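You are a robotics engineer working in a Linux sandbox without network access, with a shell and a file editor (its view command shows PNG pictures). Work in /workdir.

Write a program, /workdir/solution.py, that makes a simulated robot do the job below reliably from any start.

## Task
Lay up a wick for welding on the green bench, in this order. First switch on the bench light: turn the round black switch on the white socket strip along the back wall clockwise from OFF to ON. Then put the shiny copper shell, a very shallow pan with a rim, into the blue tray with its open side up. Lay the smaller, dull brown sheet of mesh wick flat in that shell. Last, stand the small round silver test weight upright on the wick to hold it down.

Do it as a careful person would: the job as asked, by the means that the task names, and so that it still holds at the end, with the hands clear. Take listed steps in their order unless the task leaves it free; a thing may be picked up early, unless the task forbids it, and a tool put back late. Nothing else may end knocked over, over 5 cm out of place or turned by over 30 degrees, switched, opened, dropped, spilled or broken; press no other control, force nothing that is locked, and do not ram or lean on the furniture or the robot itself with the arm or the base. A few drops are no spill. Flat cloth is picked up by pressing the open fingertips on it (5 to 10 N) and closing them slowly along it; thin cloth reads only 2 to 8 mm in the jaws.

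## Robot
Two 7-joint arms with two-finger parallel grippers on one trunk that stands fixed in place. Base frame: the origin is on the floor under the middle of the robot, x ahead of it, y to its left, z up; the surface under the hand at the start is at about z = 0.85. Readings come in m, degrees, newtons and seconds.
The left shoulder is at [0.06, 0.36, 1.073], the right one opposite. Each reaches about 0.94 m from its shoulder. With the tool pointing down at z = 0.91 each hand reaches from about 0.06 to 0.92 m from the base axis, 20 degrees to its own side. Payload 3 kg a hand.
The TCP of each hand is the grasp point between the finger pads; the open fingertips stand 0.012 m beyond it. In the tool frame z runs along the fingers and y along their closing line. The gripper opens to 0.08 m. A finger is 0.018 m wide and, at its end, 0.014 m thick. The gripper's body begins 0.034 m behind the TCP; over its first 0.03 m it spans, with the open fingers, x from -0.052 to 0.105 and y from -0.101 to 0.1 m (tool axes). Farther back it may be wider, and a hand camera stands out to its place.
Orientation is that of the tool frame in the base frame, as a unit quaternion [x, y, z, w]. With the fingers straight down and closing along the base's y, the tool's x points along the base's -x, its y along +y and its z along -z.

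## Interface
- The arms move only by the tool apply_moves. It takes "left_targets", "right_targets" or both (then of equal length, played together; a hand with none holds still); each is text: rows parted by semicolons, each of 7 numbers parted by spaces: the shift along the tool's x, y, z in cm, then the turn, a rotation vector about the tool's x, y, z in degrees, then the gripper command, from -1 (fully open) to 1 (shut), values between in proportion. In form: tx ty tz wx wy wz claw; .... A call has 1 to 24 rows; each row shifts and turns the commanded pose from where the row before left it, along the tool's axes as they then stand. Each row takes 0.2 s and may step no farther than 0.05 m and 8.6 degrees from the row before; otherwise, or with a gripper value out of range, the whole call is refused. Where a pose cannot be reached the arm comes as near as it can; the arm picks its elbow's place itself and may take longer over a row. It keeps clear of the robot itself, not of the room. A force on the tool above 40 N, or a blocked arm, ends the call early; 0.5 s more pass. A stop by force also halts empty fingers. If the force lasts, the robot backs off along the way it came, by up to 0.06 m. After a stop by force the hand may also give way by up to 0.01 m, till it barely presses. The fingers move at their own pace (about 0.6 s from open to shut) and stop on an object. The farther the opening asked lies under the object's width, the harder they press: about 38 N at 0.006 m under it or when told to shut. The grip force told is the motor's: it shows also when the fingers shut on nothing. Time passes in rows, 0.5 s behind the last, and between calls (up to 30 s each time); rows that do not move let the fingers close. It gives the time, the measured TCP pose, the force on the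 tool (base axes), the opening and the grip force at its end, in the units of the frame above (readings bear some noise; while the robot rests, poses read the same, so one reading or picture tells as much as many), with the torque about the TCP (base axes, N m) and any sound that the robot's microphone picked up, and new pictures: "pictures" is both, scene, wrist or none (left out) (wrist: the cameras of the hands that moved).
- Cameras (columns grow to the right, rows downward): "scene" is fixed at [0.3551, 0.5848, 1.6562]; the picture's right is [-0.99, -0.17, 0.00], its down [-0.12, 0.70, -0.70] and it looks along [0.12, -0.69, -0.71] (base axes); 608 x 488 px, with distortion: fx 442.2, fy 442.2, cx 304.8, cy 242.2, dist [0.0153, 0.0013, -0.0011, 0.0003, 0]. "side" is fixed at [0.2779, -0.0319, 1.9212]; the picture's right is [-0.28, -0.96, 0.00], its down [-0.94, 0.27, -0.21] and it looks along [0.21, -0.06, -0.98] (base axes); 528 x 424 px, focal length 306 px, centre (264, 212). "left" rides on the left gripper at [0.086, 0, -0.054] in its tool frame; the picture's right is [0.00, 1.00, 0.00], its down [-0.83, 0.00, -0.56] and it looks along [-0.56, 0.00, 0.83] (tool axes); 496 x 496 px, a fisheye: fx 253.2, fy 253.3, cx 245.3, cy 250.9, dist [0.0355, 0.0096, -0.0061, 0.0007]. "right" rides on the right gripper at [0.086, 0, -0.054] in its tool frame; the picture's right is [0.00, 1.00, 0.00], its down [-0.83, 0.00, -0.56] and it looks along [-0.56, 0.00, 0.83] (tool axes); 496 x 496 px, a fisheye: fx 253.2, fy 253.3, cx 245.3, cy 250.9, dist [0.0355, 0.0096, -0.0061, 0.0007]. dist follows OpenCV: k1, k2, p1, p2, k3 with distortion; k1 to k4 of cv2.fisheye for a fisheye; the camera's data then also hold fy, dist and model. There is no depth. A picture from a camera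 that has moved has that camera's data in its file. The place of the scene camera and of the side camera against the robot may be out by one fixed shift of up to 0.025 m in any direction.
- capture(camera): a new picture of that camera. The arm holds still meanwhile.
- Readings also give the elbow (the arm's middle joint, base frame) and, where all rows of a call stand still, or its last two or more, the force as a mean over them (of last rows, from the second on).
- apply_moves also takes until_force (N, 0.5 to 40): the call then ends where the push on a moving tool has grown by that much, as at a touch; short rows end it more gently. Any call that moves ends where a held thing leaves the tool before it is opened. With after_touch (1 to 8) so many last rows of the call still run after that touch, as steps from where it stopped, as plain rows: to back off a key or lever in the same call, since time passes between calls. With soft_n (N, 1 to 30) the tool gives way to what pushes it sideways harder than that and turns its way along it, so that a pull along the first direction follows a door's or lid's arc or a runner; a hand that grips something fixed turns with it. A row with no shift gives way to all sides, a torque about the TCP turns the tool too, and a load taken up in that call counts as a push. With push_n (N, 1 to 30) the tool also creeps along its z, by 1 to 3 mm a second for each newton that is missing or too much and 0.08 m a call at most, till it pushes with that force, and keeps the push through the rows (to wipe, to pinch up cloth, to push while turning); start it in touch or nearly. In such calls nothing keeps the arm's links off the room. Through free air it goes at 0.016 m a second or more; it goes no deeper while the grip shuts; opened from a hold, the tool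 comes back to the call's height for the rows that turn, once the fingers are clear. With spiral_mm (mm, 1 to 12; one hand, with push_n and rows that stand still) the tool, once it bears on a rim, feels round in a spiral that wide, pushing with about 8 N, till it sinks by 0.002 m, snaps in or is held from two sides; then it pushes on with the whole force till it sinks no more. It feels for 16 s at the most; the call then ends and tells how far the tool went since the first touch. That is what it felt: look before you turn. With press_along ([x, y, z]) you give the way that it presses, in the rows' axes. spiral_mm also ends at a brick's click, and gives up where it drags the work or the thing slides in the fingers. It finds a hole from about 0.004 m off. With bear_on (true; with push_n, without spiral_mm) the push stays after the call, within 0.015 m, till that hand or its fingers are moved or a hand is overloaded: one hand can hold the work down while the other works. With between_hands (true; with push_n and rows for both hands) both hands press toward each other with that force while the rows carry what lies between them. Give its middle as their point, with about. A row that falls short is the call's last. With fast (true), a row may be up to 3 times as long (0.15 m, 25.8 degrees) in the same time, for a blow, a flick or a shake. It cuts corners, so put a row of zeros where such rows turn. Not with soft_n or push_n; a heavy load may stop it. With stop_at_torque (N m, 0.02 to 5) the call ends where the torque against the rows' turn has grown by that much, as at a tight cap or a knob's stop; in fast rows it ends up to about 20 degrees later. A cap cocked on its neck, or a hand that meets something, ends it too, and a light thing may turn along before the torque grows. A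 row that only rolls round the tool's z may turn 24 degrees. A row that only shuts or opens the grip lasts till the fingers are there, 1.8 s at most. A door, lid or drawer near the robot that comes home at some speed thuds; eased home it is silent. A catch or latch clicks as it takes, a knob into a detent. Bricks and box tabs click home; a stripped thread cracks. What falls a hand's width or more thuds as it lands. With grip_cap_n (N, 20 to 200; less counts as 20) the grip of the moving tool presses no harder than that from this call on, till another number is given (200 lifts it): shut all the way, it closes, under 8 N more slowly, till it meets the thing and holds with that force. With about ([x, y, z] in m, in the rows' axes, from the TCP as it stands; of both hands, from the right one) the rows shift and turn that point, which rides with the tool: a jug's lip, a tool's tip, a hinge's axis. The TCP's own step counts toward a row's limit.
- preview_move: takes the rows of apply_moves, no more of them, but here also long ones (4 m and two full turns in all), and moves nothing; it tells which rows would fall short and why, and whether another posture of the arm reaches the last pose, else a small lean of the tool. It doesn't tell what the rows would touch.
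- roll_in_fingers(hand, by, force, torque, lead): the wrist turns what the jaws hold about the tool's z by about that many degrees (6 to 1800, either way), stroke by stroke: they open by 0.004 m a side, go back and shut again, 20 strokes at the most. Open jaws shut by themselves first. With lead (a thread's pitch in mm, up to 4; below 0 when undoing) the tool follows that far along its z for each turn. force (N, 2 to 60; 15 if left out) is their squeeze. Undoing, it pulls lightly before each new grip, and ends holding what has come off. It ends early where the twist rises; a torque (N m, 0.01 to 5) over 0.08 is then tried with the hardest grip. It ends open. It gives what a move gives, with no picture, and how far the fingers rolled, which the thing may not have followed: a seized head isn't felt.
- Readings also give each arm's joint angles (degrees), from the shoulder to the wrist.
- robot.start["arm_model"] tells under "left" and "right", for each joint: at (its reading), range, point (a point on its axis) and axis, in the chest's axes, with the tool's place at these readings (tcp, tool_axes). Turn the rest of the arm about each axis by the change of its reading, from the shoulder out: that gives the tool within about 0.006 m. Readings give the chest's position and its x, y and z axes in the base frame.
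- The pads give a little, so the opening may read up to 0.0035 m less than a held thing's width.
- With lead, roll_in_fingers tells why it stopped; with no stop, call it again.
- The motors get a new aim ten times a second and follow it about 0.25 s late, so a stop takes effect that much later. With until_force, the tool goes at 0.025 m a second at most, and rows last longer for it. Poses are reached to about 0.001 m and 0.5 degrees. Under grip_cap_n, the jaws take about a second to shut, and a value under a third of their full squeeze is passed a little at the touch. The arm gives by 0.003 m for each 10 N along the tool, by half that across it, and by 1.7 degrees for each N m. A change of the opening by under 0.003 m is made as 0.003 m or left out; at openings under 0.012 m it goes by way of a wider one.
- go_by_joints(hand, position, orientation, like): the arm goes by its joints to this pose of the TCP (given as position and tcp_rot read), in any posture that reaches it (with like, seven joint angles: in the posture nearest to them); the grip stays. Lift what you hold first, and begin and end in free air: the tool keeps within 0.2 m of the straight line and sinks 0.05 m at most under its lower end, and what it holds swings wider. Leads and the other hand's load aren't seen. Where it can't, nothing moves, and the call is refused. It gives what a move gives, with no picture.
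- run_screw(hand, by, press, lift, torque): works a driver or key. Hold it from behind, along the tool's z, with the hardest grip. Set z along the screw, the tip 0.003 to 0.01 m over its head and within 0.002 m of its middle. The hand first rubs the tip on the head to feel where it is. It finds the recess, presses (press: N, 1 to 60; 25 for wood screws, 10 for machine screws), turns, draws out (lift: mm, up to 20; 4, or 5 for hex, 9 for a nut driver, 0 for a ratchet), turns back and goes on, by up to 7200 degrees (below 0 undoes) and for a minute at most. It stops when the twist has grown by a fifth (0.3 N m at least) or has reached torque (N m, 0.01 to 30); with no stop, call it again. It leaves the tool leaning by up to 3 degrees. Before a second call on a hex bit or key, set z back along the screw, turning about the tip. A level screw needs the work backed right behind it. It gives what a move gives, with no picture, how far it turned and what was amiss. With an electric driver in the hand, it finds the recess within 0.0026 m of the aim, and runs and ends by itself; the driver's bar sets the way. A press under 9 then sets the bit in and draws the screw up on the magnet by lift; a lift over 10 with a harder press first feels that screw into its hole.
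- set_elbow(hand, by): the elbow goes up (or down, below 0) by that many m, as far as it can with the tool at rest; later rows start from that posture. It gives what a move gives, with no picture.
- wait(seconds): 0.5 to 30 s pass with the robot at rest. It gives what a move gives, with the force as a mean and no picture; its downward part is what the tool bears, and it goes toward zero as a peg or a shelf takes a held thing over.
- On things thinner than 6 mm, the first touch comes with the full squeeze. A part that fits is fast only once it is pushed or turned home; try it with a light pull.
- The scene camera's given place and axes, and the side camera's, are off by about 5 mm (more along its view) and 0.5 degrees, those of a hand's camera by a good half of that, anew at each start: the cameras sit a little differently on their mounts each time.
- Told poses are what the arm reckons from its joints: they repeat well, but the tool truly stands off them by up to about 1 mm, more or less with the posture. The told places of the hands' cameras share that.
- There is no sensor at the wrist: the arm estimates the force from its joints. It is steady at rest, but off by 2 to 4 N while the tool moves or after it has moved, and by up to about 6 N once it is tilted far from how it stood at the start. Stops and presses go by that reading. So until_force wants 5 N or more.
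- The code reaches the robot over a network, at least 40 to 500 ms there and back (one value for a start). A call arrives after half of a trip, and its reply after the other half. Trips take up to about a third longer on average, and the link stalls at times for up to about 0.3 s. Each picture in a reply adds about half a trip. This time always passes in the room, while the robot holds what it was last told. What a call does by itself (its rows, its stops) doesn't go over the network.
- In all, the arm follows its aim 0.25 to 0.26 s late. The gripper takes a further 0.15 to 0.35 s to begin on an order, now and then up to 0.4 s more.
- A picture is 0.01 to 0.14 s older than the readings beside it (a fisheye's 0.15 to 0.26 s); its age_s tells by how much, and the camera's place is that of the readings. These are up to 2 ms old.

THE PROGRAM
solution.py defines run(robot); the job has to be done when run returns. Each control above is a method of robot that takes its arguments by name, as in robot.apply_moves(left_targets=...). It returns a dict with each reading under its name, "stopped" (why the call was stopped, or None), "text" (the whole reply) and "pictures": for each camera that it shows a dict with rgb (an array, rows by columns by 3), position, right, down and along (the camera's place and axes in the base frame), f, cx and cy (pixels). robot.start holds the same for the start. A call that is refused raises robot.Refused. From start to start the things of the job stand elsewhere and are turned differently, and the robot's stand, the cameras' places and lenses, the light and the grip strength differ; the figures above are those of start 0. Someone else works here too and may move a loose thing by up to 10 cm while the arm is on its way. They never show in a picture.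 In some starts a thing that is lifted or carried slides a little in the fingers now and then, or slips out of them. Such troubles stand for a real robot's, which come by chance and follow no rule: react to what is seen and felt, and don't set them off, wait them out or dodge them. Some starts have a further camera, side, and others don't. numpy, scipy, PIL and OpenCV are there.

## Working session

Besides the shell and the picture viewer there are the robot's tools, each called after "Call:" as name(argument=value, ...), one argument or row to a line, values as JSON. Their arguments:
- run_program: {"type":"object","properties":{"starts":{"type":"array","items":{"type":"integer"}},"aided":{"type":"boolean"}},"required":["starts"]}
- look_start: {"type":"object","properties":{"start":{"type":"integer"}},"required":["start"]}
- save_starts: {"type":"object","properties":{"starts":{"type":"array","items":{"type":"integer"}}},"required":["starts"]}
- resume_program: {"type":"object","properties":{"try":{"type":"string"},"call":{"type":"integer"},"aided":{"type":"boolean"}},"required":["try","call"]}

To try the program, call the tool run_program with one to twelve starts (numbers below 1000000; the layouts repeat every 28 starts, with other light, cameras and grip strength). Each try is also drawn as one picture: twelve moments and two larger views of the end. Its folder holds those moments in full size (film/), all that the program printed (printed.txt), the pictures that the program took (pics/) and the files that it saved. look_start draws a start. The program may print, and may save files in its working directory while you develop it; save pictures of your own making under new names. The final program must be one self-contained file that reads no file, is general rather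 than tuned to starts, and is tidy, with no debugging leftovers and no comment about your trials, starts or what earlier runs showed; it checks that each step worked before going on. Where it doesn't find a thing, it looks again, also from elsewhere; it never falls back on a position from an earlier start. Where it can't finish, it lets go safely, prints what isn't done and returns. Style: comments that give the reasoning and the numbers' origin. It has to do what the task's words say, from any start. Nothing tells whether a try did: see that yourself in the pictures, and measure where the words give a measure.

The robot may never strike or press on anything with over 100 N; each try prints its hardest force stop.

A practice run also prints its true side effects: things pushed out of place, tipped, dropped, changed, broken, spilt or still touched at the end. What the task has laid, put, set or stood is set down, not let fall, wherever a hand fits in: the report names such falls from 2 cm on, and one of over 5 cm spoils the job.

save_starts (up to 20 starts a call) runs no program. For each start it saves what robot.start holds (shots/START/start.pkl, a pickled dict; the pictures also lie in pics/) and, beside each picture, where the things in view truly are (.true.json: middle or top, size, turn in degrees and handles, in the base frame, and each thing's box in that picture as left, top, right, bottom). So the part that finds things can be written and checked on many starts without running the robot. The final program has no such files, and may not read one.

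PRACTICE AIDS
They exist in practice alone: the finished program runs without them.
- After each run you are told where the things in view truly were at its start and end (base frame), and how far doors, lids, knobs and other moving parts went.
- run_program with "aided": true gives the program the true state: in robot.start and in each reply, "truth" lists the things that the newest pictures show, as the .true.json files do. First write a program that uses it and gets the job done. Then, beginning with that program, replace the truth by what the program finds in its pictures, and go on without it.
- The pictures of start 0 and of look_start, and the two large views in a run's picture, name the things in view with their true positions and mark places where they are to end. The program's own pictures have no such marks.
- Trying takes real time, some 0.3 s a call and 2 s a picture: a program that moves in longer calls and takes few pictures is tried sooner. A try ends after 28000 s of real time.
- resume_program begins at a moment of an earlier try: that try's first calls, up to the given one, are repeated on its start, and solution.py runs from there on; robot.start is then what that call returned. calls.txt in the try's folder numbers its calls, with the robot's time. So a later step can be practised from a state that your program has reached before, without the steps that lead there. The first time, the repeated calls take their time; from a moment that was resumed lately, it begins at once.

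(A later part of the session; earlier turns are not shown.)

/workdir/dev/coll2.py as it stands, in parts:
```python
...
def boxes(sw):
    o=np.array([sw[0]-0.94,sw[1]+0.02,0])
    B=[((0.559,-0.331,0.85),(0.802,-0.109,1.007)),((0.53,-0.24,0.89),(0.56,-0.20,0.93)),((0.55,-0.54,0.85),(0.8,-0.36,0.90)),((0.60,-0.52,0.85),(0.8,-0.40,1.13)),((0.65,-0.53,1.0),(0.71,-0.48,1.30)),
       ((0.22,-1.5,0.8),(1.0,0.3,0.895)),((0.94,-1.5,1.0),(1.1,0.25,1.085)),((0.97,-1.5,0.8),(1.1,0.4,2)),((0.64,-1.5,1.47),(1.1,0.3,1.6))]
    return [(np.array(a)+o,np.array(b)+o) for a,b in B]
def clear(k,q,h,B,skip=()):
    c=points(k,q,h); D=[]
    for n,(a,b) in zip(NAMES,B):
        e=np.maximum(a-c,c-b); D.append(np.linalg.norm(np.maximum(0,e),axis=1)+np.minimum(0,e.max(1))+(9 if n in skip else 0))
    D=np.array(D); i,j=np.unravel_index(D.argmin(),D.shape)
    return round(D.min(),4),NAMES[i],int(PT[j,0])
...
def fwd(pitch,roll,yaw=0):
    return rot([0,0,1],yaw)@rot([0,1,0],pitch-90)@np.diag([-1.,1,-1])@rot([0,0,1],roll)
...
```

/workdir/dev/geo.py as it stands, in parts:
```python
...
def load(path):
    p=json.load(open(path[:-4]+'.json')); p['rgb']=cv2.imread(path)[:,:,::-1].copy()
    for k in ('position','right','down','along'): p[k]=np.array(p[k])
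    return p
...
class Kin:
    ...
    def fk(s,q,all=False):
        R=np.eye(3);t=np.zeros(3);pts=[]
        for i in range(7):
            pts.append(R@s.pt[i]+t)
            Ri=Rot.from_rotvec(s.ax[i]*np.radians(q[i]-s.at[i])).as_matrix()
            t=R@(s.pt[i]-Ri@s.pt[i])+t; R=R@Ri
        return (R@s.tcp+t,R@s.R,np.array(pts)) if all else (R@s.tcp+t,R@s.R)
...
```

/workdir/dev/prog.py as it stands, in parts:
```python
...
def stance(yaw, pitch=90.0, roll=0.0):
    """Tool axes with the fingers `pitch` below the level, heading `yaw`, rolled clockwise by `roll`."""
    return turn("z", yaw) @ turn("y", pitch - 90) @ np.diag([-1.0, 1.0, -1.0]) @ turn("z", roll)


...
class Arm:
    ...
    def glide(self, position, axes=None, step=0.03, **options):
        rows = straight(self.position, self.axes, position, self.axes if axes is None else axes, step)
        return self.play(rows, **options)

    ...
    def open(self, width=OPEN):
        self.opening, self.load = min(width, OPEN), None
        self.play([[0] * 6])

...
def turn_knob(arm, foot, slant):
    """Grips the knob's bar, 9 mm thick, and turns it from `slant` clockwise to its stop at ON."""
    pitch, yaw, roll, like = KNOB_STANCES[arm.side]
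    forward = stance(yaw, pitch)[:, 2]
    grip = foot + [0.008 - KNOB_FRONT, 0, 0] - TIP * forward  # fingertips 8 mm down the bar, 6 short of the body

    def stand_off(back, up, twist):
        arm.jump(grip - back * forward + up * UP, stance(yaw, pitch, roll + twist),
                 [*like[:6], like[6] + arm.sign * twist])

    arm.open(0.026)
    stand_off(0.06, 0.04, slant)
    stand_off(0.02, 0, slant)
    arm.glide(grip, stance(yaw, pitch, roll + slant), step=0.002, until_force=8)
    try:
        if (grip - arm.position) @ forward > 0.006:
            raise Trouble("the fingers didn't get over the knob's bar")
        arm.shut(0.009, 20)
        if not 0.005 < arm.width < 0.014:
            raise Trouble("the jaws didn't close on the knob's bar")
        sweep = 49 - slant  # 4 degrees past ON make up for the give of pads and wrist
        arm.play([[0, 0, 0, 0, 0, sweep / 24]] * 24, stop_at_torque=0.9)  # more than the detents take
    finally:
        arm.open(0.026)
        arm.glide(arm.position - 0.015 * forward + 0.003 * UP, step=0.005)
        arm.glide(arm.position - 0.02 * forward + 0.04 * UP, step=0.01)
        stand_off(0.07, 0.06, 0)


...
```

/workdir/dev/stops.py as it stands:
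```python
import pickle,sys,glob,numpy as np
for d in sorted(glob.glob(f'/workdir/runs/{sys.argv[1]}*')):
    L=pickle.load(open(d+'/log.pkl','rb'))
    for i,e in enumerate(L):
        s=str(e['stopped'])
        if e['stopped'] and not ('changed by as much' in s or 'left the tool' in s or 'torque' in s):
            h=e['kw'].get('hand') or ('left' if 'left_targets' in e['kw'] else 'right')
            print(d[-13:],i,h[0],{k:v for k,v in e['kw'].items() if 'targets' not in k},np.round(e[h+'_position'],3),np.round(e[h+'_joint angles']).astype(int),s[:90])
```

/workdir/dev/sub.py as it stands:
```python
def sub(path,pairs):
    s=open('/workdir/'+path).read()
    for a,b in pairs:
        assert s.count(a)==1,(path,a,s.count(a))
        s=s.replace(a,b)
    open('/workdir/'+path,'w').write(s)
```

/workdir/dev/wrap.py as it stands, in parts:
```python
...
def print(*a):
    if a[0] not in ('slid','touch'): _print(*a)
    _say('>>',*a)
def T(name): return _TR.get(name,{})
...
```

```bash
cd /workdir; sed -n 1,32p runs/055_start9821/trace.txt | cut -c1-230; python - <<'E'
import pickle,numpy as np,glob
for r in ['055_start9821','037_start3045','030_start2877','029_start2821','027_start2807','025_start7']:
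    try: L=pickle.load(open(f'runs/{r}/log.pkl','rb'))
    except Exception as x: print(r,x); continue
    for i,e in enumerate(L):
        if e['kw'].get('until_force')==8 and i<20:
            p=L[i-1]; print(r,i,p['kw'].get('position'),e['right_position'],e['right_joint angles'],e['right_ft_force'],e['stopped'])
            break
    t=L[i]['known'].get('wick bench light switch'); print('   ',t and t['centre'])
E
```

```text
  [1] 2 go_by l [0.55   0.17   1.2498] F[ 1 -2  1] w0.0801 q[ 20 -26   2 134 -10  33  16]
  [2] 3 apply l [0.55   0.1699 1.2498] F[ 1 -2  1] w0.0801 q[ 20 -26   2 134 -10  33  16]
  [3] 6 go_by r [ 0.5501 -0.1704  1.2506] F[ 1 -1  0] w0.0801 q[ 24 -26  -2 134 -14  34  19]
  [4] 7 apply r [ 0.5502 -0.1704  1.2505] F[ 1 -2  0] w0.0801 q[ 24 -26  -2 134 -13  34  19]
  [5] 9 go_by l [0.3096 0.5398 1.2196] F[ 0 -1  0] w0.0801 q[-34 -45  -1 137  -1  88 -15]
  [6] 13 go_by r [ 0.8182 -0.0806  1.1748] F[ 0 -1 -1] w0.0801 q[ 78  66 -82  87  66  19  -1]
  [7] 14 apply r [ 0.8181 -0.0806  1.1748] F[ 0 -2 -1] w0.0801 q[ 78  66 -82  87  66  19  -1]
  [8] 16 go_by r [ 0.8876 -0.0196  1.1276] F[ 1 -2  0] w0.0801 q[ 60  73 -73  60  43  22  26]
  [9] 17 apply r [ 0.8878 -0.0197  1.1272] F[ 1 -2  0] w0.0801 q[ 60  73 -73  60  43  22  26]
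  [10] 18 go_by r [ 0.9078 -0.077   1.1045] F[ 1 -2  0] w0.0801 q[ 55  68 -63  64  37  13  22]
  [11] 20 apply r [ 0.9078 -0.077   1.1048] F[ 0 -2  0] w0.0801 q[ 55  68 -63  64  37  14  22]
  [12] 22 apply r [ 0.9078 -0.077   1.1047] F[ 0 -2  0] w0.0257 q[ 55  68 -63  64  37  14  22]
  [13] 24 go_by r [ 0.9066 -0.0629  1.114 ] F[ 0 -2 -2] w0.0257 q[ 56  73 -69  63  41  11 -20]
  [14] 25 go_by r [ 0.9441 -0.0672  1.0606] F[ 0 -2  0] w0.0257 q[ 44  85 -75  42  43  17 -11]
  [15] 28 apply r [ 0.9547 -0.0679  1.0544] F[ 1 -2 -1] w0.0257 q[ 33  86 -72  24  30  23   0] right hand out of reach, approached as far as the arm can: row 8 (row 8: the arm is stretc
  [16] 29 apply r [ 0.9546 -0.0677  1.0545] F[ 1 -2 -1] w0.0257 q[ 33  86 -72  24  30  23   0]
  [17] 31 apply r [ 0.9396 -0.0665  1.0619] F[ 0 -3  0] w0.0257 q[ 46  81 -70  47  36  14 -11]
  [18] 33 apply r [ 0.9217 -0.0643  1.1093] F[ 1 -3 -2] w0.0257 q[ 52  74 -68  56  36  13 -16]
  [19] 34 go_by r [ 0.8973 -0.062   1.1376] F[ 0 -3  0] w0.0257 q[ 59  71 -70  65  43  12  22]
>> At the switch: the fingers didn't get over the knob's bar
  [20] 36 apply r [ 0.8974 -0.062   1.1375] F[ 0 -3  0] w0.0797 q[ 59  71 -70  65  43  12  22]
  [21] 40 go_by r [ 0.5502 -0.2004  1.2499] F[0 0 0] w0.0797 q[ 17 -19   2 119  -7  62  22]
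  [22] 42 go_by l [0.5999 0.2398 1.1997] F[ 1 -2  2] w0.0801 q[ 16 -20  -3 136  -3  24   3]
  [23] 43 apply l [0.5998 0.24   1.1999] F[ 1 -2  2] w0.0801 q[ 16 -20  -3 136  -3  24   3]
  [24] 45 go_by r [ 0.5997 -0.2403  1.1999] F[ 0 -2  0] w0.0797 q[ 19 -20  -6 136  -5  24   4]
  [25] 46 apply r [ 0.5998 -0.2403  1.2001] F[ 0 -1  0] w0.0797 q[ 18 -20  -6 136  -5  24   4]
  [26] 49 go_by l [0.3092 0.54   1.2208] F[2 0 1] w0.0801 q[-34 -45  -1 137  -1  88 -15]
  [27] 53 go_by r [ 0.8329 -0.0757  1.1735] F[ 0 -2  0] w0.0797 q[ 74  67 -81  82  63  20   3]
  [28] 54 apply r [ 0.833  -0.0761  1.1734] F[ 0 -2  0] w0.0797 q[ 74  67 -81  83  63  20   3]
  [29] 56 go_by r [ 0.9034 -0.0197  1.1223] F[ 1 -3  0] w0.0797 q[ 55  75 -73  52  42  24  29]
  [30] 57 apply r [ 0.9033 -0.0196  1.1224] F[ 1 -3  0] w0.0797 q[ 55  75 -73  52  42  24  28]
  [31] 59 go_by r [ 0.9229 -0.0819  1.1038] F[ 2 -2 -2] w0.0797 q[ 52  74 -69  56  48  19  19]
055_start9821 15 [0.9439672729066002, -0.06681596677644071, 1.0602671469338896] [0.9547, -0.0679, 1.0544] [32.9, 86.3, -72.1, 23.9, 29.6, 22.7, 0.2] [1.3, -1.9, -1.2] None
    [0.979, -0.07, 1.05]
037_start3045 15 [0.9413070053637429, -0.06737049381007575, 1.060326555701773] [0.9559, -0.0702, 1.0538] [33.0, 84.1, -64.9, 26.1, 19.8, 21.0, 4.1] [1.3, -0.5, 1.3] None
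    [0.979, -0.07, 1.05]
030_start2877 15 [0.9413687718976214, -0.06770912843668174, 1.0590325661030544] [0.9563, -0.0706, 1.0523] [32.1, 81.4, -55.5, 27.5, 6.7, 19.8, 7.7] [-1.8, -0.8, 3.8] None
    [0.979, -0.07, 1.05]
029_start2821 15 [0.9410367359564497, -0.06790344343407277, 1.0593365516127253] [0.9556, -0.0697, 1.0533] [33.4, 81.4, -57.7, 29.2, 10.5, 19.4, 4.4] [-0.9, 0.2, -0.7] None
    [0.979, -0.07, 1.05]
027_start2807 15 [0.9416936763245808, -0.06561270158575376, 1.0591696848149128] [0.9557, -0.0686, 1.0516] [33.0, 82.4, -59.4, 27.7, 12.6, 19.9, 5.6] [-1.8, -0.3, -1.4] None
    [0.979, -0.07, 1.05]
    [0.979, -0.07, 1.05]
```

```bash
cd /workdir/dev; ls | tr '\n' ' '; grep -l "KNOB_STANCES\|arm_model" *.py | tr '\n' ' '; cat kin.py 2>/dev/null | head -70
```

```text
__pycache__ a.txt b.txt build.sh coll.py coll2.py ds.pkl ds.py e1.py e2.py e3.py e4.py e5.py e6.py ed1.py ed2.py ed3.py ed4.py ed5.py ed6.py ed7.py ed8.py geo.py grips.npy grips.py held.py held2.py lay.pkl lib0.py log.py m.png m1.png m_left.png m_right.png m_scene.png m_side.png mkds.py mont.py moved.py mp.py off.py prog.py prog_old.py stops.py sub.py summ.py t1.py t10.py t11.py t12.py t13.py t14.py t15.py t16.py t17.py t18.py t19.py t2.py t20.py t21.py t22.py t23.py t23b.py t24.py t25.py t26.py t27.py t28.py t29.py t3.py t30.py t31.py t32.py t4.py t40.py t41.py t42.py t43.py t44.py t45.py t46.py t47.py t48.py t49.py t5.py t50.py t51.py t52.py t53.py t54.py t55.py t56.py t6.py t60.py t61.py t62.py t63.py t64.pkl t64.py t7.py t70.py t71.py t72.py t73.py t74.py t75.py t76.py t77.py t78.py t79.py t8.py t80.py t81.py t82.py t83.py t84.py t85.py t86.py t9.py t90.py t91.py tr.py tr.sh up.pkl why.sh wrap.py x_askew.py x_drop.py x_grip.py x_grip2.py x_grip3.py x_grip4.py x_home.py x_lean.py x_lean2.py x_slide.py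 x_tip.py x_topple.py x_turn.py geo.py prog.py prog_old.py t10.py wrap.py 
```

```bash
cd /workdir; python - <<'E'
import pickle,numpy as np,glob,collections
# switch positions by layout
S={}
for f in sorted(glob.glob('runs/*/log.pkl')):
    n=int(f.split('start')[1].split('/')[0])%28
    if n in S: continue
    try: L=pickle.load(open(f,'rb'))
    except: continue
    t=L[-1]['known'].get('wick bench light switch')
    if t: S[n]=tuple(t['centre'])
c=collections.defaultdict(list)
for n,p in S.items(): c[p].append(n)
for p,v in c.items(): print(p,sorted(v))
print(t)
E
```

```text
(0.929, -0.02, 1.05) [0, 1, 5, 8, 9, 11, 12, 15, 16, 17, 22, 23, 24]
(0.929, 0.03, 1.05) [2, 3, 4, 10, 25, 26]
(0.979, -0.07, 1.05) [7, 21]
(0.929, -0.07, 1.05) [6, 13, 14, 18, 19, 20, 27]
{'name': 'wick bench light switch', 'centre': [0.929, -0.07, 1.05], 'handles': [[0.921, -0.07, 1.05]], 'moves': 'turns', 'axis': [1.0, 0.0, 0.0], 'pivot': [0.94, -0.07, 1.05], 'now': 90.0, 'shut_open': [0.0, 90.0]}
```

```bash
cd /workdir/dev; cat geo.py; cat coll.py; cat coll2.py; cat t10.py | head -60
```

```text
import numpy as np, cv2, json, pickle
from scipy.spatial.transform import Rotation as Rot
from scipy.optimize import least_squares
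np.set_printoptions(precision=4,suppress=True,linewidth=160)
def load(path):
    p=json.load(open(path[:-4]+'.json')); p['rgb']=cv2.imread(path)[:,:,::-1].copy()
    for k in ('position','right','down','along'): p[k]=np.array(p[k])
    return p
def project(p,P):
    P=np.asarray(P,float); d=P-p['position']
    x,y,z=d@p['right'],d@p['down'],d@p['along']
    if p.get('model')=='fisheye':
        r=np.hypot(x,y)+1e-12; t=np.arctan2(r,z); k=p['dist']
        td=t*(1+k[0]*t**2+k[1]*t**4+k[2]*t**6+k[3]*t**8); a,b=x/r*td,y/r*td
    else:
        a,b=x/z,y/z
        if 'dist' in p:
            k1,k2,p1,p2,k3=p['dist']; r2=a*a+b*b; s=1+k1*r2+k2*r2**2+k3*r2**3
            a,b=a*s+2*p1*a*b+p2*(r2+2*a*a),b*s+p1*(r2+2*b*b)+2*p2*a*b
    return np.stack([p['f']*a+p['cx'],p.get('fy',p['f'])*b+p['cy']],-1)
def ray(p,uv):
    uv=np.asarray(uv,float); a=(uv[...,0]-p['cx'])/p['f']; b=(uv[...,1]-p['cy'])/p.get('fy',p['f'])
    td=np.hypot(a,b)+1e-12; t=td.copy(); k=p['dist']
    for _ in range(8): t=td/(1+k[0]*t**2+k[1]*t**4+k[2]*t**6+k[3]*t**8)
    return (np.sin(t)*a/td)[...,None]*p['right']+(np.sin(t)*b/td)[...,None]*p['down']+np.cos(t)[...,None]*p['along']
def tri(ps,uvs):
    A=np.zeros((3,3));b=np.zeros(3)
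    for p,uv in zip(ps,uvs):
        d=ray(p,np.array([uv]))[0]; M=np.eye(3)-np.outer(d,d); A+=M; b+=M@p['position']
    return np.linalg.solve(A,b)
def wallview(p,x,y0,z0,half=0.04,res=0.0002):
    n=int(2*half/res); u=(np.arange(n)-n/2)*res
    P=np.stack([np.full((n,n),x),np.tile(y0-u,(n,1)),np.tile(z0-u[:,None],(1,n))],-1)
    m=project(p,P).astype(np.float32); return cv2.remap(p['rgb'],m[...,0],m[...,1],cv2.INTER_CUBIC)
def topview(p,z,x0,y0,half=0.08,res=0.0004):
    n=int(2*half/res); u=(np.arange(n)-n/2)*res
    P=np.stack([np.tile(x0-u[:,None],(1,n)),np.tile(y0-u,(n,1)),np.full((n,n),z)],-1)
    m=project(p,P).astype(np.float32); return cv2.remap(p['rgb'],m[...,0],m[...,1],cv2.INTER_CUBIC)
class Kin:
    def __init__(s,start,h):
        m=start['arm_model'][h]; s.at=np.array(m['at']); s.rng=np.array(m['range']); c=np.array(start['chest position'])
        s.pt=np.array(m['point'])+c; s.ax=np.array(m['axis']); s.ax/=np.linalg.norm(s.ax,axis=1)[:,None]; s.tcp=np.array(m['tcp'])+c; s.R=np.array(m['tool_axes']).T
    def fk(s,q,all=False):
        R=np.eye(3);t=np.zeros(3);pts=[]
        for i in range(7):
            pts.append(R@s.pt[i]+t)
            Ri=Rot.from_rotvec(s.ax[i]*np.radians(q[i]-s.at[i])).as_matrix()
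            t=R@(s.pt[i]-Ri@s.pt[i])+t; R=R@Ri
        return (R@s.tcp+t,R@s.R,np.array(pts)) if all else (R@s.tcp+t,R@s.R)
    def ik(s,p,R,q0,w=0.0):
        def f(q):
            a,b=s.fk(q); return np.r_[(a-p)*1000,np.degrees(Rot.from_matrix(R.T@b).as_rotvec())*3,w*(q-q0)]
        r=least_squares(f,np.clip(q0,s.rng[:,0]+.1,s.rng[:,1]-.1),bounds=(s.rng[:,0],s.rng[:,1]),max_nfev=200)
        return r.x,np.linalg.norm(r.fun[:3]),np.linalg.norm(r.fun[3:6])/3
from geo import *
# spheres at q=0, right arm, relative to shoulder: link, x,y,z,r
W=0.700
SPH=[(2,0,0,0.12,.06),(2,0,0,0.17,.06),(3,0,0,0.216,.06),(3,0,0,0.256,.055),(3,.0825,.06,.316,.055),(3,.0825,.02,.316,.055),
(4,.0825,-.02,.316,.055),(4,.0825,-.06,.316,.055),(4,0,0,.38,.055),(4,0,0,.42,.06),
(5,0,0,W-.22,.06),(5,0,.05,W-.18,.05),(5,0,.08,W-.14,.033),(5,0,.085,W-.11,.033),(5,0,.09,W-.08,.033),(5,0,.095,W-.05,.033),(5,0,.055,W,.058),(5,0,.075,W,.056),
(6,0,0,W,.058),(6,-.088,0,W-.03,.055),(6,-.088,0,W+.01,.055),
(7,-.088,0,W+.07,.05)]
for y in (-.075,-.04,0,.04,.075):
    for z in (.117,.147): SPH.append((7,-.088,y,W+z,.03))
SPH.append((7,-.088+.086,0,W+.207-.054,.025)); SPH.append((7,-.088+.05,0,W+.12,.02))
SPH=np.array(SPH)
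def spheres(k,q,h):
    sg=1 if h=='right' else -1
    def tf(q):
        R=np.eye(3);t=np.zeros(3);out=[]
        for i in range(7):
            Ri=Rot.from_rotvec(k.ax[i]*np.radians(q[i]-k.at[i])).as_matrix()
            t=R@(k.pt[i]-Ri@k.pt[i])+t; R=R@Ri; out.append((R,t))
        return out
    if not hasattr(k,'s0'):
        z=tf(np.zeros(7)); k.s0=np.array([z[int(s[0])-1][0].T@(s[1:4]*[1,sg,1]+k.pt[0]-z[int(s[0])-1][1]) for s in SPH])
    a=tf(q); return np.array([a[int(s[0])-1][0]@c+a[int(s[0])-1][1] for s,c in zip(SPH,k.s0)]),SPH[:,4]
def boxes(sw): # sw: pivot
    o=np.array([sw[0]-0.94,sw[1]+0.02,0])
    B=[((0.559,-0.333,0.85),(0.805,-0.108,1.0)),((0.53,-0.24,0.89),(0.56,-0.20,0.93)),((0.55,-0.54,0.85),(0.8,-0.36,0.90)),((0.60,-0.52,0.85),(0.8,-0.40,1.13)),((0.65,-0.53,1.0),(0.71,-0.48,1.30)),
       ((0.22,-1.5,0.8),(1.0,0.3,0.895)),((0.94,-1.5,1.0),(1.1,0.25,1.085)),((0.97,-1.5,0.8),(1.1,0.4,2)),((0.64,-1.5,1.47),(1.1,0.3,1.6))]
    return [(np.array(a)+o,np.array(b)+o) for a,b in B]
def clear(c,r,B):
    return np.array([np.linalg.norm(np.maximum(0,np.maximum(a-c,c-b)),axis=1)-r for a,b in B])
from geo import *
W=0.700
def cyl(link,a,b,r,r2=None,n=16,m=4):
    a=np.array(a,float);b=np.array(b,float);d=(b-a)/np.linalg.norm(b-a);u=np.cross(d,[.3,.5,.81]);u/=np.linalg.norm(u);v=np.cross(d,u)
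    r2=r if r2 is None else r2; P=[]
    for t in np.linspace(0,1,m):
        for k in range(n): P.append([link,*(a+(b-a)*t+(r+(r2-r)*t)*(np.cos(k*2*np.pi/n)*u+np.sin(k*2*np.pi/n)*v))])
    return P+[[link,*a],[link,*b]]
def box(link,lo,hi,n=(3,7,3)):
    return [[link,x,y,z] for x in np.linspace(lo[0],hi[0],n[0]) for y in np.linspace(lo[1],hi[1],n[1]) for z in np.linspace(lo[2],hi[2],n[2])]
PT=np.array(cyl(2,(0,0,.08),(0,0,.28),.057)+cyl(3,(.0825,-.11,.316),(.0825,.11,.316),.052)+cyl(4,(0,0,.35),(0,0,.5),.056)
 +cyl(5,(0,0,.5),(0,.06,.56),.055,.04)+cyl(5,(0,.075,.55),(0,.09,.68),.04,.04,m=6)+cyl(5,(0,.04,W),(0,.13,W),.052,.042)
 +cyl(6,(0,-.056,W),(0,.04,W),.046,.049)+cyl(6,(-.088,0,W-.082),(-.088,0,W+.107),.044,m=7)
 +box(7,(-.088-.028,-.101,W+.107),(-.088+.028,.101,W+.173))+box(7,(-.088+.065,-.018,W+.133),(-.088+.105,.018,W+.173),(2,2,2))+box(7,(-.088-.052,-.02,W+.13),(-.088-.03,.02,W+.173),(2,2,2)))
def points(k,q,h):
    sg=1 if h=='right' else -1
    def tf(q):
        R=np.eye(3);t=np.zeros(3);out=[]
        for i in range(7):
            Ri=Rot.from_rotvec(k.ax[i]*np.radians(q[i]-k.at[i])).as_matrix()
            t=R@(k.pt[i]-Ri@k.pt[i])+t; R=R@Ri; out.append((R,t))
        return out
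    L=PT[:,0].astype(int)-1
    if not hasattr(k,'p0'):
        z=tf(np.zeros(7)); k.p0=np.array([z[l][0].T@(s[1:4]*[1,sg,1]+k.pt[0]-z[l][1]) for l,s in zip(L,PT)])
    a=tf(q); R=np.array([x[0] for x in a])[L]; t=np.array([x[1] for x in a])[L]
    return np.einsum('nij,nj->ni',R,k.p0)+t
NAMES=['box','knob','plate','head','lever','bench','strip','wall','shelf']
def boxes(sw):
    o=np.array([sw[0]-0.94,sw[1]+0.02,0])
    B=[((0.559,-0.331,0.85),(0.802,-0.109,1.007)),((0.53,-0.24,0.89),(0.56,-0.20,0.93)),((0.55,-0.54,0.85),(0.8,-0.36,0.90)),((0.60,-0.52,0.85),(0.8,-0.40,1.13)),((0.65,-0.53,1.0),(0.71,-0.48,1.30)),
       ((0.22,-1.5,0.8),(1.0,0.3,0.895)),((0.94,-1.5,1.0),(1.1,0.25,1.085)),((0.97,-1.5,0.8),(1.1,0.4,2)),((0.64,-1.5,1.47),(1.1,0.3,1.6))]
    return [(np.array(a)+o,np.array(b)+o) for a,b in B]
def clear(k,q,h,B,skip=()):
    c=points(k,q,h); D=[]
    for n,(a,b) in zip(NAMES,B):
        e=np.maximum(a-c,c-b); D.append(np.linalg.norm(np.maximum(0,e),axis=1)+np.minimum(0,e.max(1))+(9 if n in skip else 0))
    D=np.array(D); i,j=np.unravel_index(D.argmin(),D.shape)
    return round(D.min(),4),NAMES[i],int(PT[j,0])
def rot(axis,deg):
    axis=np.array(axis,float); return Rot.from_rotvec(axis/np.linalg.norm(axis)*np.radians(deg)).as_matrix()
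def fwd(pitch,roll,yaw=0):
    return rot([0,0,1],yaw)@rot([0,1,0],pitch-90)@np.diag([-1.,1,-1])@rot([0,0,1],roll)
def ikw(k,p,R,q0,wy):
    def f(q):
        a,b,pts=k.fk(q,True); return np.r_[(a-p)*1000,np.degrees(Rot.from_matrix(R.T@b).as_rotvec())*3,(pts[4,1]-wy)*20,(q-q0)*0.001]
    lo=k.rng[:,0]+1; lo[3]=29
    r=least_squares(f,q0,bounds=(lo,k.rng[:,1]-1),max_nfev=100)
    return r.x,np.linalg.norm(r.fun[:3]),np.linalg.norm(r.fun[3:6])/3
import sys; sys.path.insert(0,'dev')
from coll2 import *
d=pickle.load(open('shots/0/start.pkl','rb'))
print(d['arm_model']['right']['range'],d['arm_model']['left']['range'])
for sw in [(0.94,-0.07,1.05),(0.94,-0.02,1.05),(0.94,0.03,1.05),(0.99,-0.07,1.05)]:
    sw=np.array(sw);B=boxes(sw); print(sw)
    for h,flip,seed,wys in [('right',0,[45,70,-55,50,30,10,20],[-0.01]),('left',180,[45,80,-70,50,-30,0,90],[0.3]),('left',0,[-45,70,55,50,-30,10,-20],[0.3])]:
        k=Kin(d,h); res=[]
        for pitch in (0,10,20):
          for yaw in (-15,-6,0,8):
            for wy in wys:
                q=np.array(seed,float); cs=[];es=[]
                for roll in (-47,0,49):
                    R=fwd(pitch,roll+flip,yaw); tcp=sw+[-0.028+0.007,0,0]-0.012*R[:,2]
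                    q,e,er=ikw(k,tcp,R,q,sw[1]+wy); cs.append(clear(k,q,h,B,('strip',))); es.append(e+er)
                    if roll==0: q0=q
                if max(es)<2.5: res.append((min(cs)[0],pitch,yaw,round(max(es),1),min(cs)[1:],q0.round().astype(int).tolist()))
        for r in sorted(res,reverse=True)[:3]+sorted(res,key=lambda r:(r[1]**2+r[2]**2))[:2]: print('   ',h,flip,r)
```

```bash
cd /workdir; cat > dev/t92.py <<'E'
import sys; sys.path.insert(0,'dev')
from coll2 import *
d=pickle.load(open('shots/0/start.pkl','rb'))
k=Kin(d,'right'); print(k.rng.tolist())
def maxreach(sw,R,q0):
    # deepest fingertip along the tool
    def f(v):
        a,b=k.fk(v[:7]); tcp=sw+[-0.018,0,0]-0.012*R[:,2]+v[7]*R[:,2]
        return np.r_[(a-tcp)*1000,np.degrees(Rot.from_matrix(R.T@b).as_rotvec())*3,(0.05-v[7])*10,(v[:7]-q0)*0.0003]
    r=least_squares(f,np.r_[q0,0],bounds=(np.r_[k.rng[:,0]+1,-.1],np.r_[k.rng[:,1]-1,.06]),max_nfev=200)
    return r.x[7]*1000,r.x[:7]
for sw in [(0.99,-0.07,1.05)]:
    sw=np.array(sw);B=boxes(sw)
    for pitch in (10,15,20,25):
        for yaw in (-6,0,5,10):
            out=[]
            for roll in(-45,0,49):
                R=fwd(pitch,roll,yaw); m,q=maxreach(sw,R,np.array([33,84,-65,27,20,21,49.+roll]))
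                out.append(f"{m:5.1f} {clear(k,q,'right',B,('strip',))}")
            print(pitch,yaw,*out,q.round().astype(int))
E
python dev/t92.py 2>&1 | sed 's/np.float64//g'
```

```text
[[-164.0, 164.0], [-99.0, 99.0], [-164.0, 164.0], [6.0, 174.0], [-164.0, 164.0], [-33.0, 179.0], [-209.0, 119.0]]
10 -6  -2.7 ((-0.0019), 'box', 5)  -2.7 ((-0.0018), 'box', 5)  -2.8 ((-0.0019), 'box', 5) [ 33  87 -73  27   6  14 118]
10 0  -2.4 ((-0.0139), 'box', 5)  -2.4 ((-0.0139), 'box', 5)  -2.4 ((-0.0139), 'box', 5) [ 30  85 -64  27   0   7 114]
10 5  -4.2 ((-0.0253), 'box', 5)  -4.2 ((-0.0253), 'box', 5)  -4.2 ((-0.0254), 'box', 5) [ 28  84 -55  27   0   1 105]
10 10  -7.2 ((-0.0231), 'box', 6)  -7.2 ((-0.0231), 'box', 6)  -7.2 ((-0.0231), 'box', 6) [ 25  83 -41  27   0  -4  91]
15 -6  -3.7 ((0.0109), 'box', 5)  -3.7 ((0.0109), 'box', 5)  -3.7 ((0.0109), 'box', 5) [ 32  83 -59  27   0  17 111]
15 0  -2.1 ((0.0009), 'box', 5)  -2.2 ((0.0009), 'box', 5)  -2.1 ((0.0009), 'box', 5) [ 29  82 -52  27   0  10 102]
15 5  -2.7 ((-0.0023), 'box', 6)  -2.7 ((-0.0022), 'box', 6)  -2.7 ((-0.0022), 'box', 6) [ 27  81 -42  27   0   5  93]
15 10  -4.0 ((-0.0128), 'box', 6)  -4.0 ((-0.0129), 'box', 6)  -4.0 ((-0.0129), 'box', 6) [ 24  80 -29  27   0   1  79]
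20 -6  -5.8 ((0.0219), 'box', 7)  -5.8 ((0.0281), 'box', 5)  -5.8 ((0.0247), 'box', 7) [ 31  80 -51  27   0  20 103]
20 0  -2.9 ((0.0188), 'box', 5)  -2.9 ((0.0188), 'box', 5)  -2.9 ((0.0188), 'box', 5) [ 28  80 -43  27   0  14  94]
20 5  -2.1 ((0.0062), 'box', 6)  -2.2 ((0.0062), 'box', 6)  -2.2 ((0.0062), 'box', 6) [ 26  79 -34  27   0  10  84]
20 10  -2.3 ((0.0012), 'box', 6)  -2.3 ((0.0012), 'box', 6)  -2.3 ((0.0012), 'box', 6) [ 23  78 -22  27   0   7  72]
25 -6  -9.5 ((0.0311), 'box', 7)  -9.6 ((0.0468), 'box', 5)  -9.5 ((0.0316), 'box', 7) [ 30  78 -43  27   0  25  97]
25 0  -5.2 ((0.0276), 'box', 7)  -5.3 ((0.0341), 'box', 6)  -5.3 ((0.0272), 'box', 7) [ 28  77 -36  27   0  20  87]
25 5  -3.4 ((0.0193), 'box', 7)  -3.4 ((0.0239), 'box', 6)  -3.5 ((0.0239), 'box', 6) [ 25  77 -27  27   0  16  78]
25 10  -2.6 ((0.0175), 'box', 7)  -2.6 ((0.0193), 'box', 6)  -2.6 ((0.0193), 'box', 6) [ 22  76 -17  27   0  14  67]
```

```bash
cd /workdir; cat > dev/t93.py <<'E'
import sys; sys.path.insert(0,'dev')
from coll2 import *
import glob,collections
d=pickle.load(open('shots/0/start.pkl','rb')); K={h:Kin(d,h) for h in('left','right')}
S=collections.defaultdict(list)
for f in sorted(glob.glob('runs/*/log.pkl')):
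    if int(f.split('/')[1][:3])<27: continue
    try: L=pickle.load(open(f,'rb'))
    except: continue
    for i,e in enumerate(L[:25]):
        if e['kw'].get('until_force')==8 and L[i-1]['call']=='go_by_joints' and 'wick bench light switch' in e['known']:
            p=L[i-1]['kw']; h=p['hand']; fw=Rot.from_quat(p['orientation']).as_matrix()[:,2]
            if fw[0]<.8: break
            piv=np.array(e['known']['wick bench light switch']['pivot']); grip=np.array(p['position'])+0.02*fw
            foot=grip+0.012*fw+[0.018,0,0]; pos=np.array(e[h+'_position']); tip=pos+0.012*fw
            cl=min(clear(K[h],np.array(L[j][h+'_joint angles']),h,boxes(piv),('strip',))[0] for j in range(i-2,i+6))
            S[(h,tuple(piv))].append([*(foot-piv)*1000,(grip-pos)@fw*1000,(tip[0]-piv[0]+0.026)*1000,L[i+1][h+'_gripper_width']*1000,cl*1000,bool(e['stopped'])])
            break
for k,v in S.items():
    v=np.array(v); print(k[0],np.array(k[1]),len(v),'cols: foot err xyz, short, depth, width, clear, stopped'); print('  min',v.min(0).round(1),'\n  mean',v.mean(0).round(1),'\n  max',v.max(0).round(1))
E
python dev/t93.py
```

```text
left [ 0.94 -0.02  1.05] 44 cols: foot err xyz, short, depth, width, clear, stopped
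  min [-2.  -1.8 -3.  -1.1  5.8  8.8 21.   0. ] 
  mean [-0.1  0.1 -1.2 -0.   8.   9.  22.7  0. ] 
  max [ 2.8  2.4  0.6  0.9 10.5  9.2 25.4  0. ]
left [0.94 0.03 1.05] 32 cols: foot err xyz, short, depth, width, clear, stopped
  min [-2.3 -1.6 -4.2 -1.3  5.9  8.8 20.6  0. ] 
  mean [-0.6  0.1 -1.6 -0.1  7.5  9.  22.5  0. ] 
  max [ 1.5  1.8 -0.4  0.7 10.1  9.2 24.7  0. ]
right [ 0.94 -0.07  1.05] 17 cols: foot err xyz, short, depth, width, clear, stopped
  min [-1.5 -1.6 -4.2 -1.4  6.1 10.3 19.5  0. ] 
  mean [-0.4  0.3 -1.5 -0.1  7.6 10.6 20.7  0. ] 
  max [ 0.6  1.3 -0.2  0.5  8.7 10.9 22.3  0. ]
right [ 0.99 -0.07  1.05] 5 cols: foot err xyz, short, depth, width, clear, stopped
  min [-1.1 -1.  -1.9  3.5  1.9  9.6 18.   0. ] 
  mean [-0.2 -0.2 -1.3  4.7  2.9 13.  19.3  0. ] 
  max [ 1.9  1.2 -0.6  7.9  3.5 25.7 21.2  0. ]
right [ 0.94 -0.02  1.05] 1 cols: foot err xyz, short, depth, width, clear, stopped
  min [ 0.4 -1.2 -1.5 -0.1  8.3 10.6 20.4  0. ] 
  mean [ 0.4 -1.2 -1.5 -0.1  8.3 10.6 20.4  0. ] 
  max [ 0.4 -1.2 -1.5 -0.1  8.3 10.6 20.4  0. ]
```

```bash
cd /workdir/dev; cat > ed9.py <<'E'
from sub import sub
sub('src/f_switch.py',[
("""    forward = stance(yaw, pitch)[:, 2]
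""","""    if foot[0] - arm.shoulder[0] > 0.905:  # at the end of its reach, the hand gets 3 mm farther if it heads straight on
        yaw = 0
    forward = stance(yaw, pitch)[:, 2]
"""),
("""    arm.glide(grip, stance(yaw, pitch, roll + slant), step=0.002, until_force=8)
    try:
        if (grip - arm.position) @ forward > 0.006:
""","""    touched = arm.glide(grip, stance(yaw, pitch, roll + slant), step=0.002, until_force=8)["stopped"]
    try:
        if touched and (grip - arm.position) @ forward > 0.006:  # if it is only short of reach, the jaws will tell
"""),
])
E
python ed9.py; cd ..; sh dev/build.sh src/z_dbg.py; awk 'length>120' dev/prog.py
```

```text
(no output)
```

Call:
run_program(
  starts=[9821,11207,11221,11235],
  aided=true,
)

```text
start 9821: the program ran to its end; ended at 269 s after 133 calls; force stops 0; side effects: none; picture: runs/056_start9821/film.png
truly, at the start (base frame, m): wick bench light switch middle [0.979, -0.07, 1.05], turned to 0.0 degrees (shut 0.0, open 90.0); clean shell middle [0.517, -0.286, 0.852], turned -127.0 degrees; wick tray top [0.481, -0.06, 0.854], turned 83.0 degrees; mesh wick middle [0.313, -0.05, 0.851], turned -61.0 degrees; test weight middle [0.324, 0.075, 0.872], turned 168.0 degrees; spot welder ram middle [0.685, -0.5, 1.049], slid to -0.0 (shut 0.0, open 0.04); spot welder lever middle [0.723, -0.551, 1.172], turned to -0.0 degrees (shut 0.0, open 75.0); spot welder power switch middle [0.598, -0.27, 0.91], turned to 0.0 degrees (shut 0.0, open 90.0); wick tray middle [0.481, -0.06, 0.864], turned 83.0 degrees
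truly, at the end (base frame, m): wick bench light switch middle [0.979, -0.07, 1.05], turned to 90.0 degrees (shut 0.0, open 90.0); clean shell middle [0.482, -0.059, 0.856], turned 173.0 degrees; wick tray top [0.481, -0.06, 0.854], turned 83.0 degrees; mesh wick middle [0.483, -0.059, 0.858], turned -6.0 degrees; test weight middle [0.483, -0.058, 0.881], turned 164.0 degrees; wick tray middle [0.481, -0.06, 0.864], turned 83.0 degrees; spot welder power switch middle [0.598, -0.27, 0.91], turned to 0.0 degrees (shut 0.0, open 90.0); contact thermometer middle [0.425, 0.714, 0.862], turned 70.0 degrees
truly, parts that move: wick bench light switch turns from 0 (shut) to 90 (open) degrees: 0 at the start, 0 to 90 on the way, 90 at the end; spot welder ram slides from 0 (shut) to 40 (open) mm: -0 at the start, -0 to -0 on the way, -0 at the end; spot welder lever turns from 0 (shut) to 75 (open) degrees: -0 at the start, -0 to -0 on the way, -0 at the end; spot welder power switch turns from 0 (shut) to 90 (open) degrees: 0 at the start, 0 to 0 on the way, 0 at the end; wick bench shells drawer slides from 0 (shut) to 384 (open) mm: 0 at the start, 0 to 0 on the way, 0 at the end
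With the weight: the weight isn't where it was seen
END wick [-1.  -0.1  2. ] yaw 1 tilt 0 | weight [ 0.1 -1.  23. ] tilt 0 | shell [ 1. -1. -8.] 0
Done: the light switched on, the shell in the tray, the wick in the shell, the weight upright on the wick

start 11207: the program ran to its end; ended at 220 s after 120 calls; force stops 0; side effects: none; picture: runs/056_start11207/film.png
truly, at the start (base frame, m): wick bench light switch middle [0.979, -0.07, 1.05], turned to 0.0 degrees (shut 0.0, open 90.0); clean shell middle [0.337, -0.393, 0.852], turned -81.0 degrees; wick tray top [0.544, 0.139, 0.854], turned -148.0 degrees; mesh wick middle [0.432, -0.089, 0.851], turned 0.0 degrees; test weight middle [0.507, -0.038, 0.872], turned -17.0 degrees; spot welder power switch middle [0.598, -0.27, 0.91], turned to 0.0 degrees (shut 0.0, open 90.0); spot welder ram middle [0.685, -0.5, 1.049], slid to -0.0 (shut 0.0, open 0.04); spot welder lever middle [0.723, -0.551, 1.172], turned to -0.0 degrees (shut 0.0, open 75.0); wick tray middle [0.544, 0.139, 0.864], turned -148.0 degrees
truly, at the end (base frame, m): wick bench light switch middle [0.979, -0.07, 1.05], turned to 90.0 degrees (shut 0.0, open 90.0); clean shell middle [0.55, 0.129, 0.856], turned -58.0 degrees; wick tray top [0.544, 0.139, 0.854], turned -148.0 degrees; mesh wick middle [0.549, 0.13, 0.858], turned -58.0 degrees; test weight middle [0.55, 0.128, 0.881], turned -15.0 degrees; wick tray middle [0.544, 0.139, 0.864], turned -148.0 degrees; spot welder ram middle [0.685, -0.5, 1.049], slid to -0.0 (shut 0.0, open 0.04); spot welder power switch middle [0.598, -0.27, 0.91], turned to 0.0 degrees (shut 0.0, open 90.0); spot welder lever middle [0.723, -0.551, 1.172], turned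 to -0.0 degrees (shut 0.0, open 75.0); hand brush middle [0.34, -0.861, 0.889], turned 90.0 degrees
truly, parts that move: wick bench light switch turns from 0 (shut) to 90 (open) degrees: 0 at the start, 0 to 90 on the way, 90 at the end; spot welder power switch turns from 0 (shut) to 90 (open) degrees: 0 at the start, 0 to 0 on the way, 0 at the end; spot welder ram slides from 0 (shut) to 40 (open) mm: -0 at the start, -0 to -0 on the way, -0 at the end; spot welder lever turns from 0 (shut) to 75 (open) degrees: -0 at the start, -0 to -0 on the way, -0 at the end; wick bench shells drawer slides from 0 (shut) to 384 (open) mm: 0 at the start, 0 to 0 on the way, 0 at the end; wick bench powder drawer slides from 0 (shut) to 384 (open) mm: 0 at the start, 0 to 0 on the way, 0 at the end
With the shell: the fingertips didn't reach the ground beside the shell
END wick [-1.4 -0.3  2. ] yaw 0 tilt 0 | weight [ 2.2 -0.2 23. ] tilt 0 | shell [ 0. 12. -8.] 0
Done: the light switched on, the shell in the tray, the wick in the shell, the weight upright on the wick

start 11221: the program ran to its end; ended at 399 s after 231 calls; force stops 0; side effects: none; picture: runs/056_start11221/film.png
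truly, at the start (base frame, m): wick bench light switch middle [0.979, -0.07, 1.05], turned to 0.0 degrees (shut 0.0, open 90.0); clean shell middle [0.517, -0.286, 0.852], turned -127.0 degrees; wick tray top [0.481, -0.06, 0.854], turned 83.0 degrees; mesh wick middle [0.313, -0.05, 0.851], turned -61.0 degrees; test weight middle [0.324, 0.075, 0.872], turned 168.0 degrees; spot welder power switch middle [0.598, -0.27, 0.91], turned to 0.0 degrees (shut 0.0, open 90.0); spot welder ram middle [0.685, -0.5, 1.049], slid to -0.0 (shut 0.0, open 0.04); spot welder lever middle [0.723, -0.551, 1.172], turned to -0.0 degrees (shut 0.0, open 75.0); wick tray middle [0.481, -0.06, 0.864], turned 83.0 degrees; mesh roll middle [0.81, 0.07, 1.6], turned -91.0 degrees
truly, at the end (base frame, m): wick bench light switch middle [0.979, -0.07, 1.05], turned to 90.0 degrees (shut 0.0, open 90.0); clean shell middle [0.482, -0.06, 0.856], turned 173.0 degrees; wick tray top [0.481, -0.06, 0.854], turned 83.0 degrees; mesh wick middle [0.482, -0.061, 0.858], turned -7.0 degrees; test weight middle [0.481, -0.06, 0.881], turned 161.0 degrees; wick tray middle [0.481, -0.06, 0.864], turned 83.0 degrees; spot welder power switch middle [0.598, -0.27, 0.91], turned to 0.0 degrees (shut 0.0, open 90.0); contact thermometer middle [0.425, 0.714, 0.862], turned 70.0 degrees
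truly, parts that move: wick bench light switch turns from 0 (shut) to 90 (open) degrees: 0 at the start, 0 to 90 on the way, 90 at the end; spot welder power switch turns from 0 (shut) to 90 (open) degrees: 0 at the start, 0 to 0 on the way, 0 at the end; spot welder ram slides from 0 (shut) to 40 (open) mm: -0 at the start, -0 to -0 on the way, -0 at the end; spot welder lever turns from 0 (shut) to 75 (open) degrees: -0 at the start, -0 to -0 on the way, -0 at the end; wick bench shells drawer slides from 0 (shut) to 384 (open) mm: 0 at the start, 0 to 0 on the way, 0 at the end
With the shell: the shell slipped out of the fingers
With the wick: the wick isn't where it was seen
With the wick: there is no room to set the wick down
With the weight: the weight isn't where it was seen
With the wick: the wick slipped out of the fingers
END wick [-0.1  1.   2. ] yaw 0 tilt 0 | weight [ 1.1 -0.9 23. ] tilt 0 | shell [ 0. -1. -8.] 0
Done: the light switched on, the shell in the tray, the wick in the shell, the weight upright on the wick

start 11235: the program ran to its end; ended at 233 s after 103 calls; force stops 2, the hardest at 40 N; side effects: none; picture: runs/056_start11235/film.png
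truly, at the start (base frame, m): wick bench light switch middle [0.979, -0.07, 1.05], turned to 0.0 degrees (shut 0.0, open 90.0); clean shell middle [0.337, -0.393, 0.852], turned -81.0 degrees; wick tray top [0.544, 0.139, 0.854], turned -148.0 degrees; mesh wick middle [0.432, -0.089, 0.851], turned 0.0 degrees; test weight middle [0.507, -0.038, 0.872], turned -17.0 degrees; spot welder ram middle [0.685, -0.5, 1.049], slid to -0.0 (shut 0.0, open 0.04); spot welder lever middle [0.723, -0.551, 1.172], turned to -0.0 degrees (shut 0.0, open 75.0); spot welder power switch middle [0.598, -0.27, 0.91], turned to 0.0 degrees (shut 0.0, open 90.0); wick tray middle [0.544, 0.139, 0.864], turned -148.0 degrees
truly, at the end (base frame, m): wick bench light switch middle [0.979, -0.07, 1.05], turned to 90.0 degrees (shut 0.0, open 90.0); clean shell middle [0.546, 0.139, 0.856], turned -58.0 degrees; wick tray top [0.544, 0.139, 0.854], turned -148.0 degrees; mesh wick middle [0.546, 0.141, 0.858], turned -57.0 degrees; test weight middle [0.548, 0.138, 0.881], turned -14.0 degrees; wick tray middle [0.544, 0.139, 0.864], turned -148.0 degrees; spot welder ram middle [0.685, -0.5, 1.049], slid to -0.0 (shut 0.0, open 0.04); spot welder lever middle [0.723, -0.551, 1.172], turned to -0.0 degrees (shut 0.0, open 75.0); spot welder power switch middle [0.598, -0.27, 0.91], turned to 0.0 degrees (shut 0.0, open 90.0); hand brush middle [0.34, -0.861, 0.889], turned 90.0 degrees
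truly, parts that move: wick bench light switch turns from 0 (shut) to 90 (open) degrees: 0 at the start, 0 to 90 on the way, 90 at the end; spot welder ram slides from 0 (shut) to 40 (open) mm: -0 at the start, -0 to -0 on the way, -0 at the end; spot welder lever turns from 0 (shut) to 75 (open) degrees: -0 at the start, -0 to -0 on the way, -0 at the end; spot welder power switch turns from 0 (shut) to 90 (open) degrees: 0 at the start, 0 to 0 on the way, 0 at the end; wick bench shells drawer slides from 0 (shut) to 384 (open) mm: 0 at the start, 0 to 0 on the way, 0 at the end; wick bench powder drawer slides from 0 (shut) to 384 (open) mm: 0 at the start, 0 to 0 on the way, 0 at the end
END wick [-1.7  1.1  2. ] yaw 1 tilt 0 | weight [ 3.6  0.1 23. ] tilt 0 | shell [-2.  1. -8.] 0
Done: the light switched on, the shell in the tray, the wick in the shell, the weight upright on the wick
```

```bash
cd /workdir; sed -i 's/<27: continue/<56: continue/' dev/t93.py; python dev/t93.py; python dev/stops.py 056 | cut -c1-200; grep -n "#####\|>> " runs/056_start11221/trace.txt | cut -c1-130; grep -n -B22 -A3 "didn't reach the ground" runs/056_start11207/trace.txt | grep -v " fit " | cut -c1-160
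```

```text
right [ 0.99 -0.07  1.05] 4 cols: foot err xyz, short, depth, width, clear, stopped
  min [-1.1 -0.7 -1.6  1.7  4.9 10.7 14.2  0. ] 
  mean [-0.1 -0.  -1.   2.4  5.7 10.8 15.4  0.2] 
  max [ 0.9  0.3 -0.6  3.5  7.  10.8 16.6  1. ]
56_start11235 39 r {'until_force': 5} [ 0.338 -0.393  0.863] [ 39 -30 -64 174 -55  33 -71] stopped in row 8 (right hand): the force on the tool passed its limit at 40 N (the reading
56_start11235 54 r {'until_force': 5} [ 0.338 -0.393  0.863] [ 39 -30 -63 174 -54  33 -71] stopped in row 10 (right hand): the force on the tool passed its limit at 40 N (the readin
44:     next_action ##### step shell: shell (array([ 0.5029, -0.2839,  0.85  ]), np.float64(52.96406732865238))
63:     next_action ##### step shell: shell None
88:>> With the shell: the shell slipped out of the fingers
97:     next_action ##### step shell: shell None
133:     next_action ##### step wick: wick None
147:>> With the wick: the wick isn't where it was seen
158:     next_action ##### step wick: wick None
209:>> With the wick: there is no room to set the wick down
220:     next_action ##### step shell: weight None
227:>> With the weight: the weight isn't where it was seen
246:     next_action ##### step wick: wick None
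271:>> With the wick: the wick slipped out of the fingers
285:     next_action ##### step wick: wick None
345:     next_action ##### step weight: weight None
376:>> Done: the light switched on, the shell in the tray, the wick in the shell, the weight upright on the wick
39-      find wick 0.99 [ 0.4315 -0.0913  0.85  ] 0.3 err [-0.5 -2.3] z0.0 y0.3 tilt0 
41-      find wick 0.88 [ 0.4333 -0.0925  0.85  ] 1.0 err [ 1.3 -3.5] z0.0 y1.0 tilt0 
42-      find weight 0.67 [ 0.505  -0.0407  0.85  ] 0.0 err [-2.  -2.7] z0.0 y17.0 tilt0 
43-      find weight 0.68 [ 0.508  -0.0417  0.85  ] 0.0 err [ 1.  -3.7] z0.0 y17.0 tilt0 
44-     next_action ##### step shell: shell None
45-  [30] 61 go_by l [0.3097 0.5402 1.2199] F[1 0 2] w0.0801 q[-35 -45  -1 136   0  89 -15]
46-  [31] 65 go_by r [ 0.3367 -0.3956  1.1201] F[ 0 -3 -2] w0.0801 q[  -6  -53   -1  155   -1   78 -105]
47-  [32] 67 apply r [ 0.3383 -0.3957  0.9627] F[ 1  0 -1] w0.0801 q[  -6  -42   -2  173   -2   48 -105]
48-  [33] 68 apply r [ 0.338  -0.3954  0.9618] F[ 0 -1 -1] w0.0801 q[  -6  -42   -2  174   -2   48 -105]
50-      find shell 0.98 [ 0.3382 -0.3937  0.85  ] 99.1 err [ 1.2 -0.7] z0.0 y0.1 tilt0 
51-  [34] 69 apply r [ 0.3374 -0.3938  0.9617] F[ 0 -2 -2] w0.0801 q[  -6  -42   -2  174   -2   48 -105]
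52-  [35] 70 apply r [ 0.3386 -0.3934  0.9021] F[ 0 -1  0] w0.0801 q[ 32 -40 -53 174 -47  44 -74]
53-  [36] 71 apply r [ 0.3383 -0.393   0.9023] F[-1 -2 -1] w0.0801 q[ 32 -40 -53 174 -47  44 -74]
55-     confirm shell True err [ 0.7 -0.5] z0.0 y0.3 tilt0 
56-  [37] 73 apply r [ 0.3386 -0.3942  0.8704] F[-1 -1 -1] w0.0801 q[ 38 -32 -62 174 -53  36 -72]
57-  [38] 74 apply r [ 0.3384 -0.3942  0.8704] F[-1 -1 -1] w0.0801 q[ 38 -32 -62 174 -53  36 -72]
59-     confirm shell True err [ 0.6 -0.7] z0.0 y0.4 tilt0 
60-  [39] 75 apply r [ 0.337  -0.393   0.8696] F[ 0 -2 -1] w0.0801 q[ 39 -34 -64 174 -56  36 -70] right hand out of reach, approached as far as the arm can: row
61:>> With the shell: the fingertips didn't reach the ground beside the shell
62-  [40] 77 apply r [ 0.337  -0.393   0.8888] F[ 0 -2 -1] w0.0801 q[ 36 -40 -60 174 -54  43 -70]
63-  [41] 78 apply r [ 0.337  -0.3933  0.9357] F[ 0 -2 -2] w0.0801 q[ 33 -51 -52 173 -48  56 -73]
64-  [42] 79 apply r [ 0.3586 -0.337   0.9341] F[ 0 -3 -1] w0.0801 q[ 40 -40 -44 170 -38  48 -38]
```

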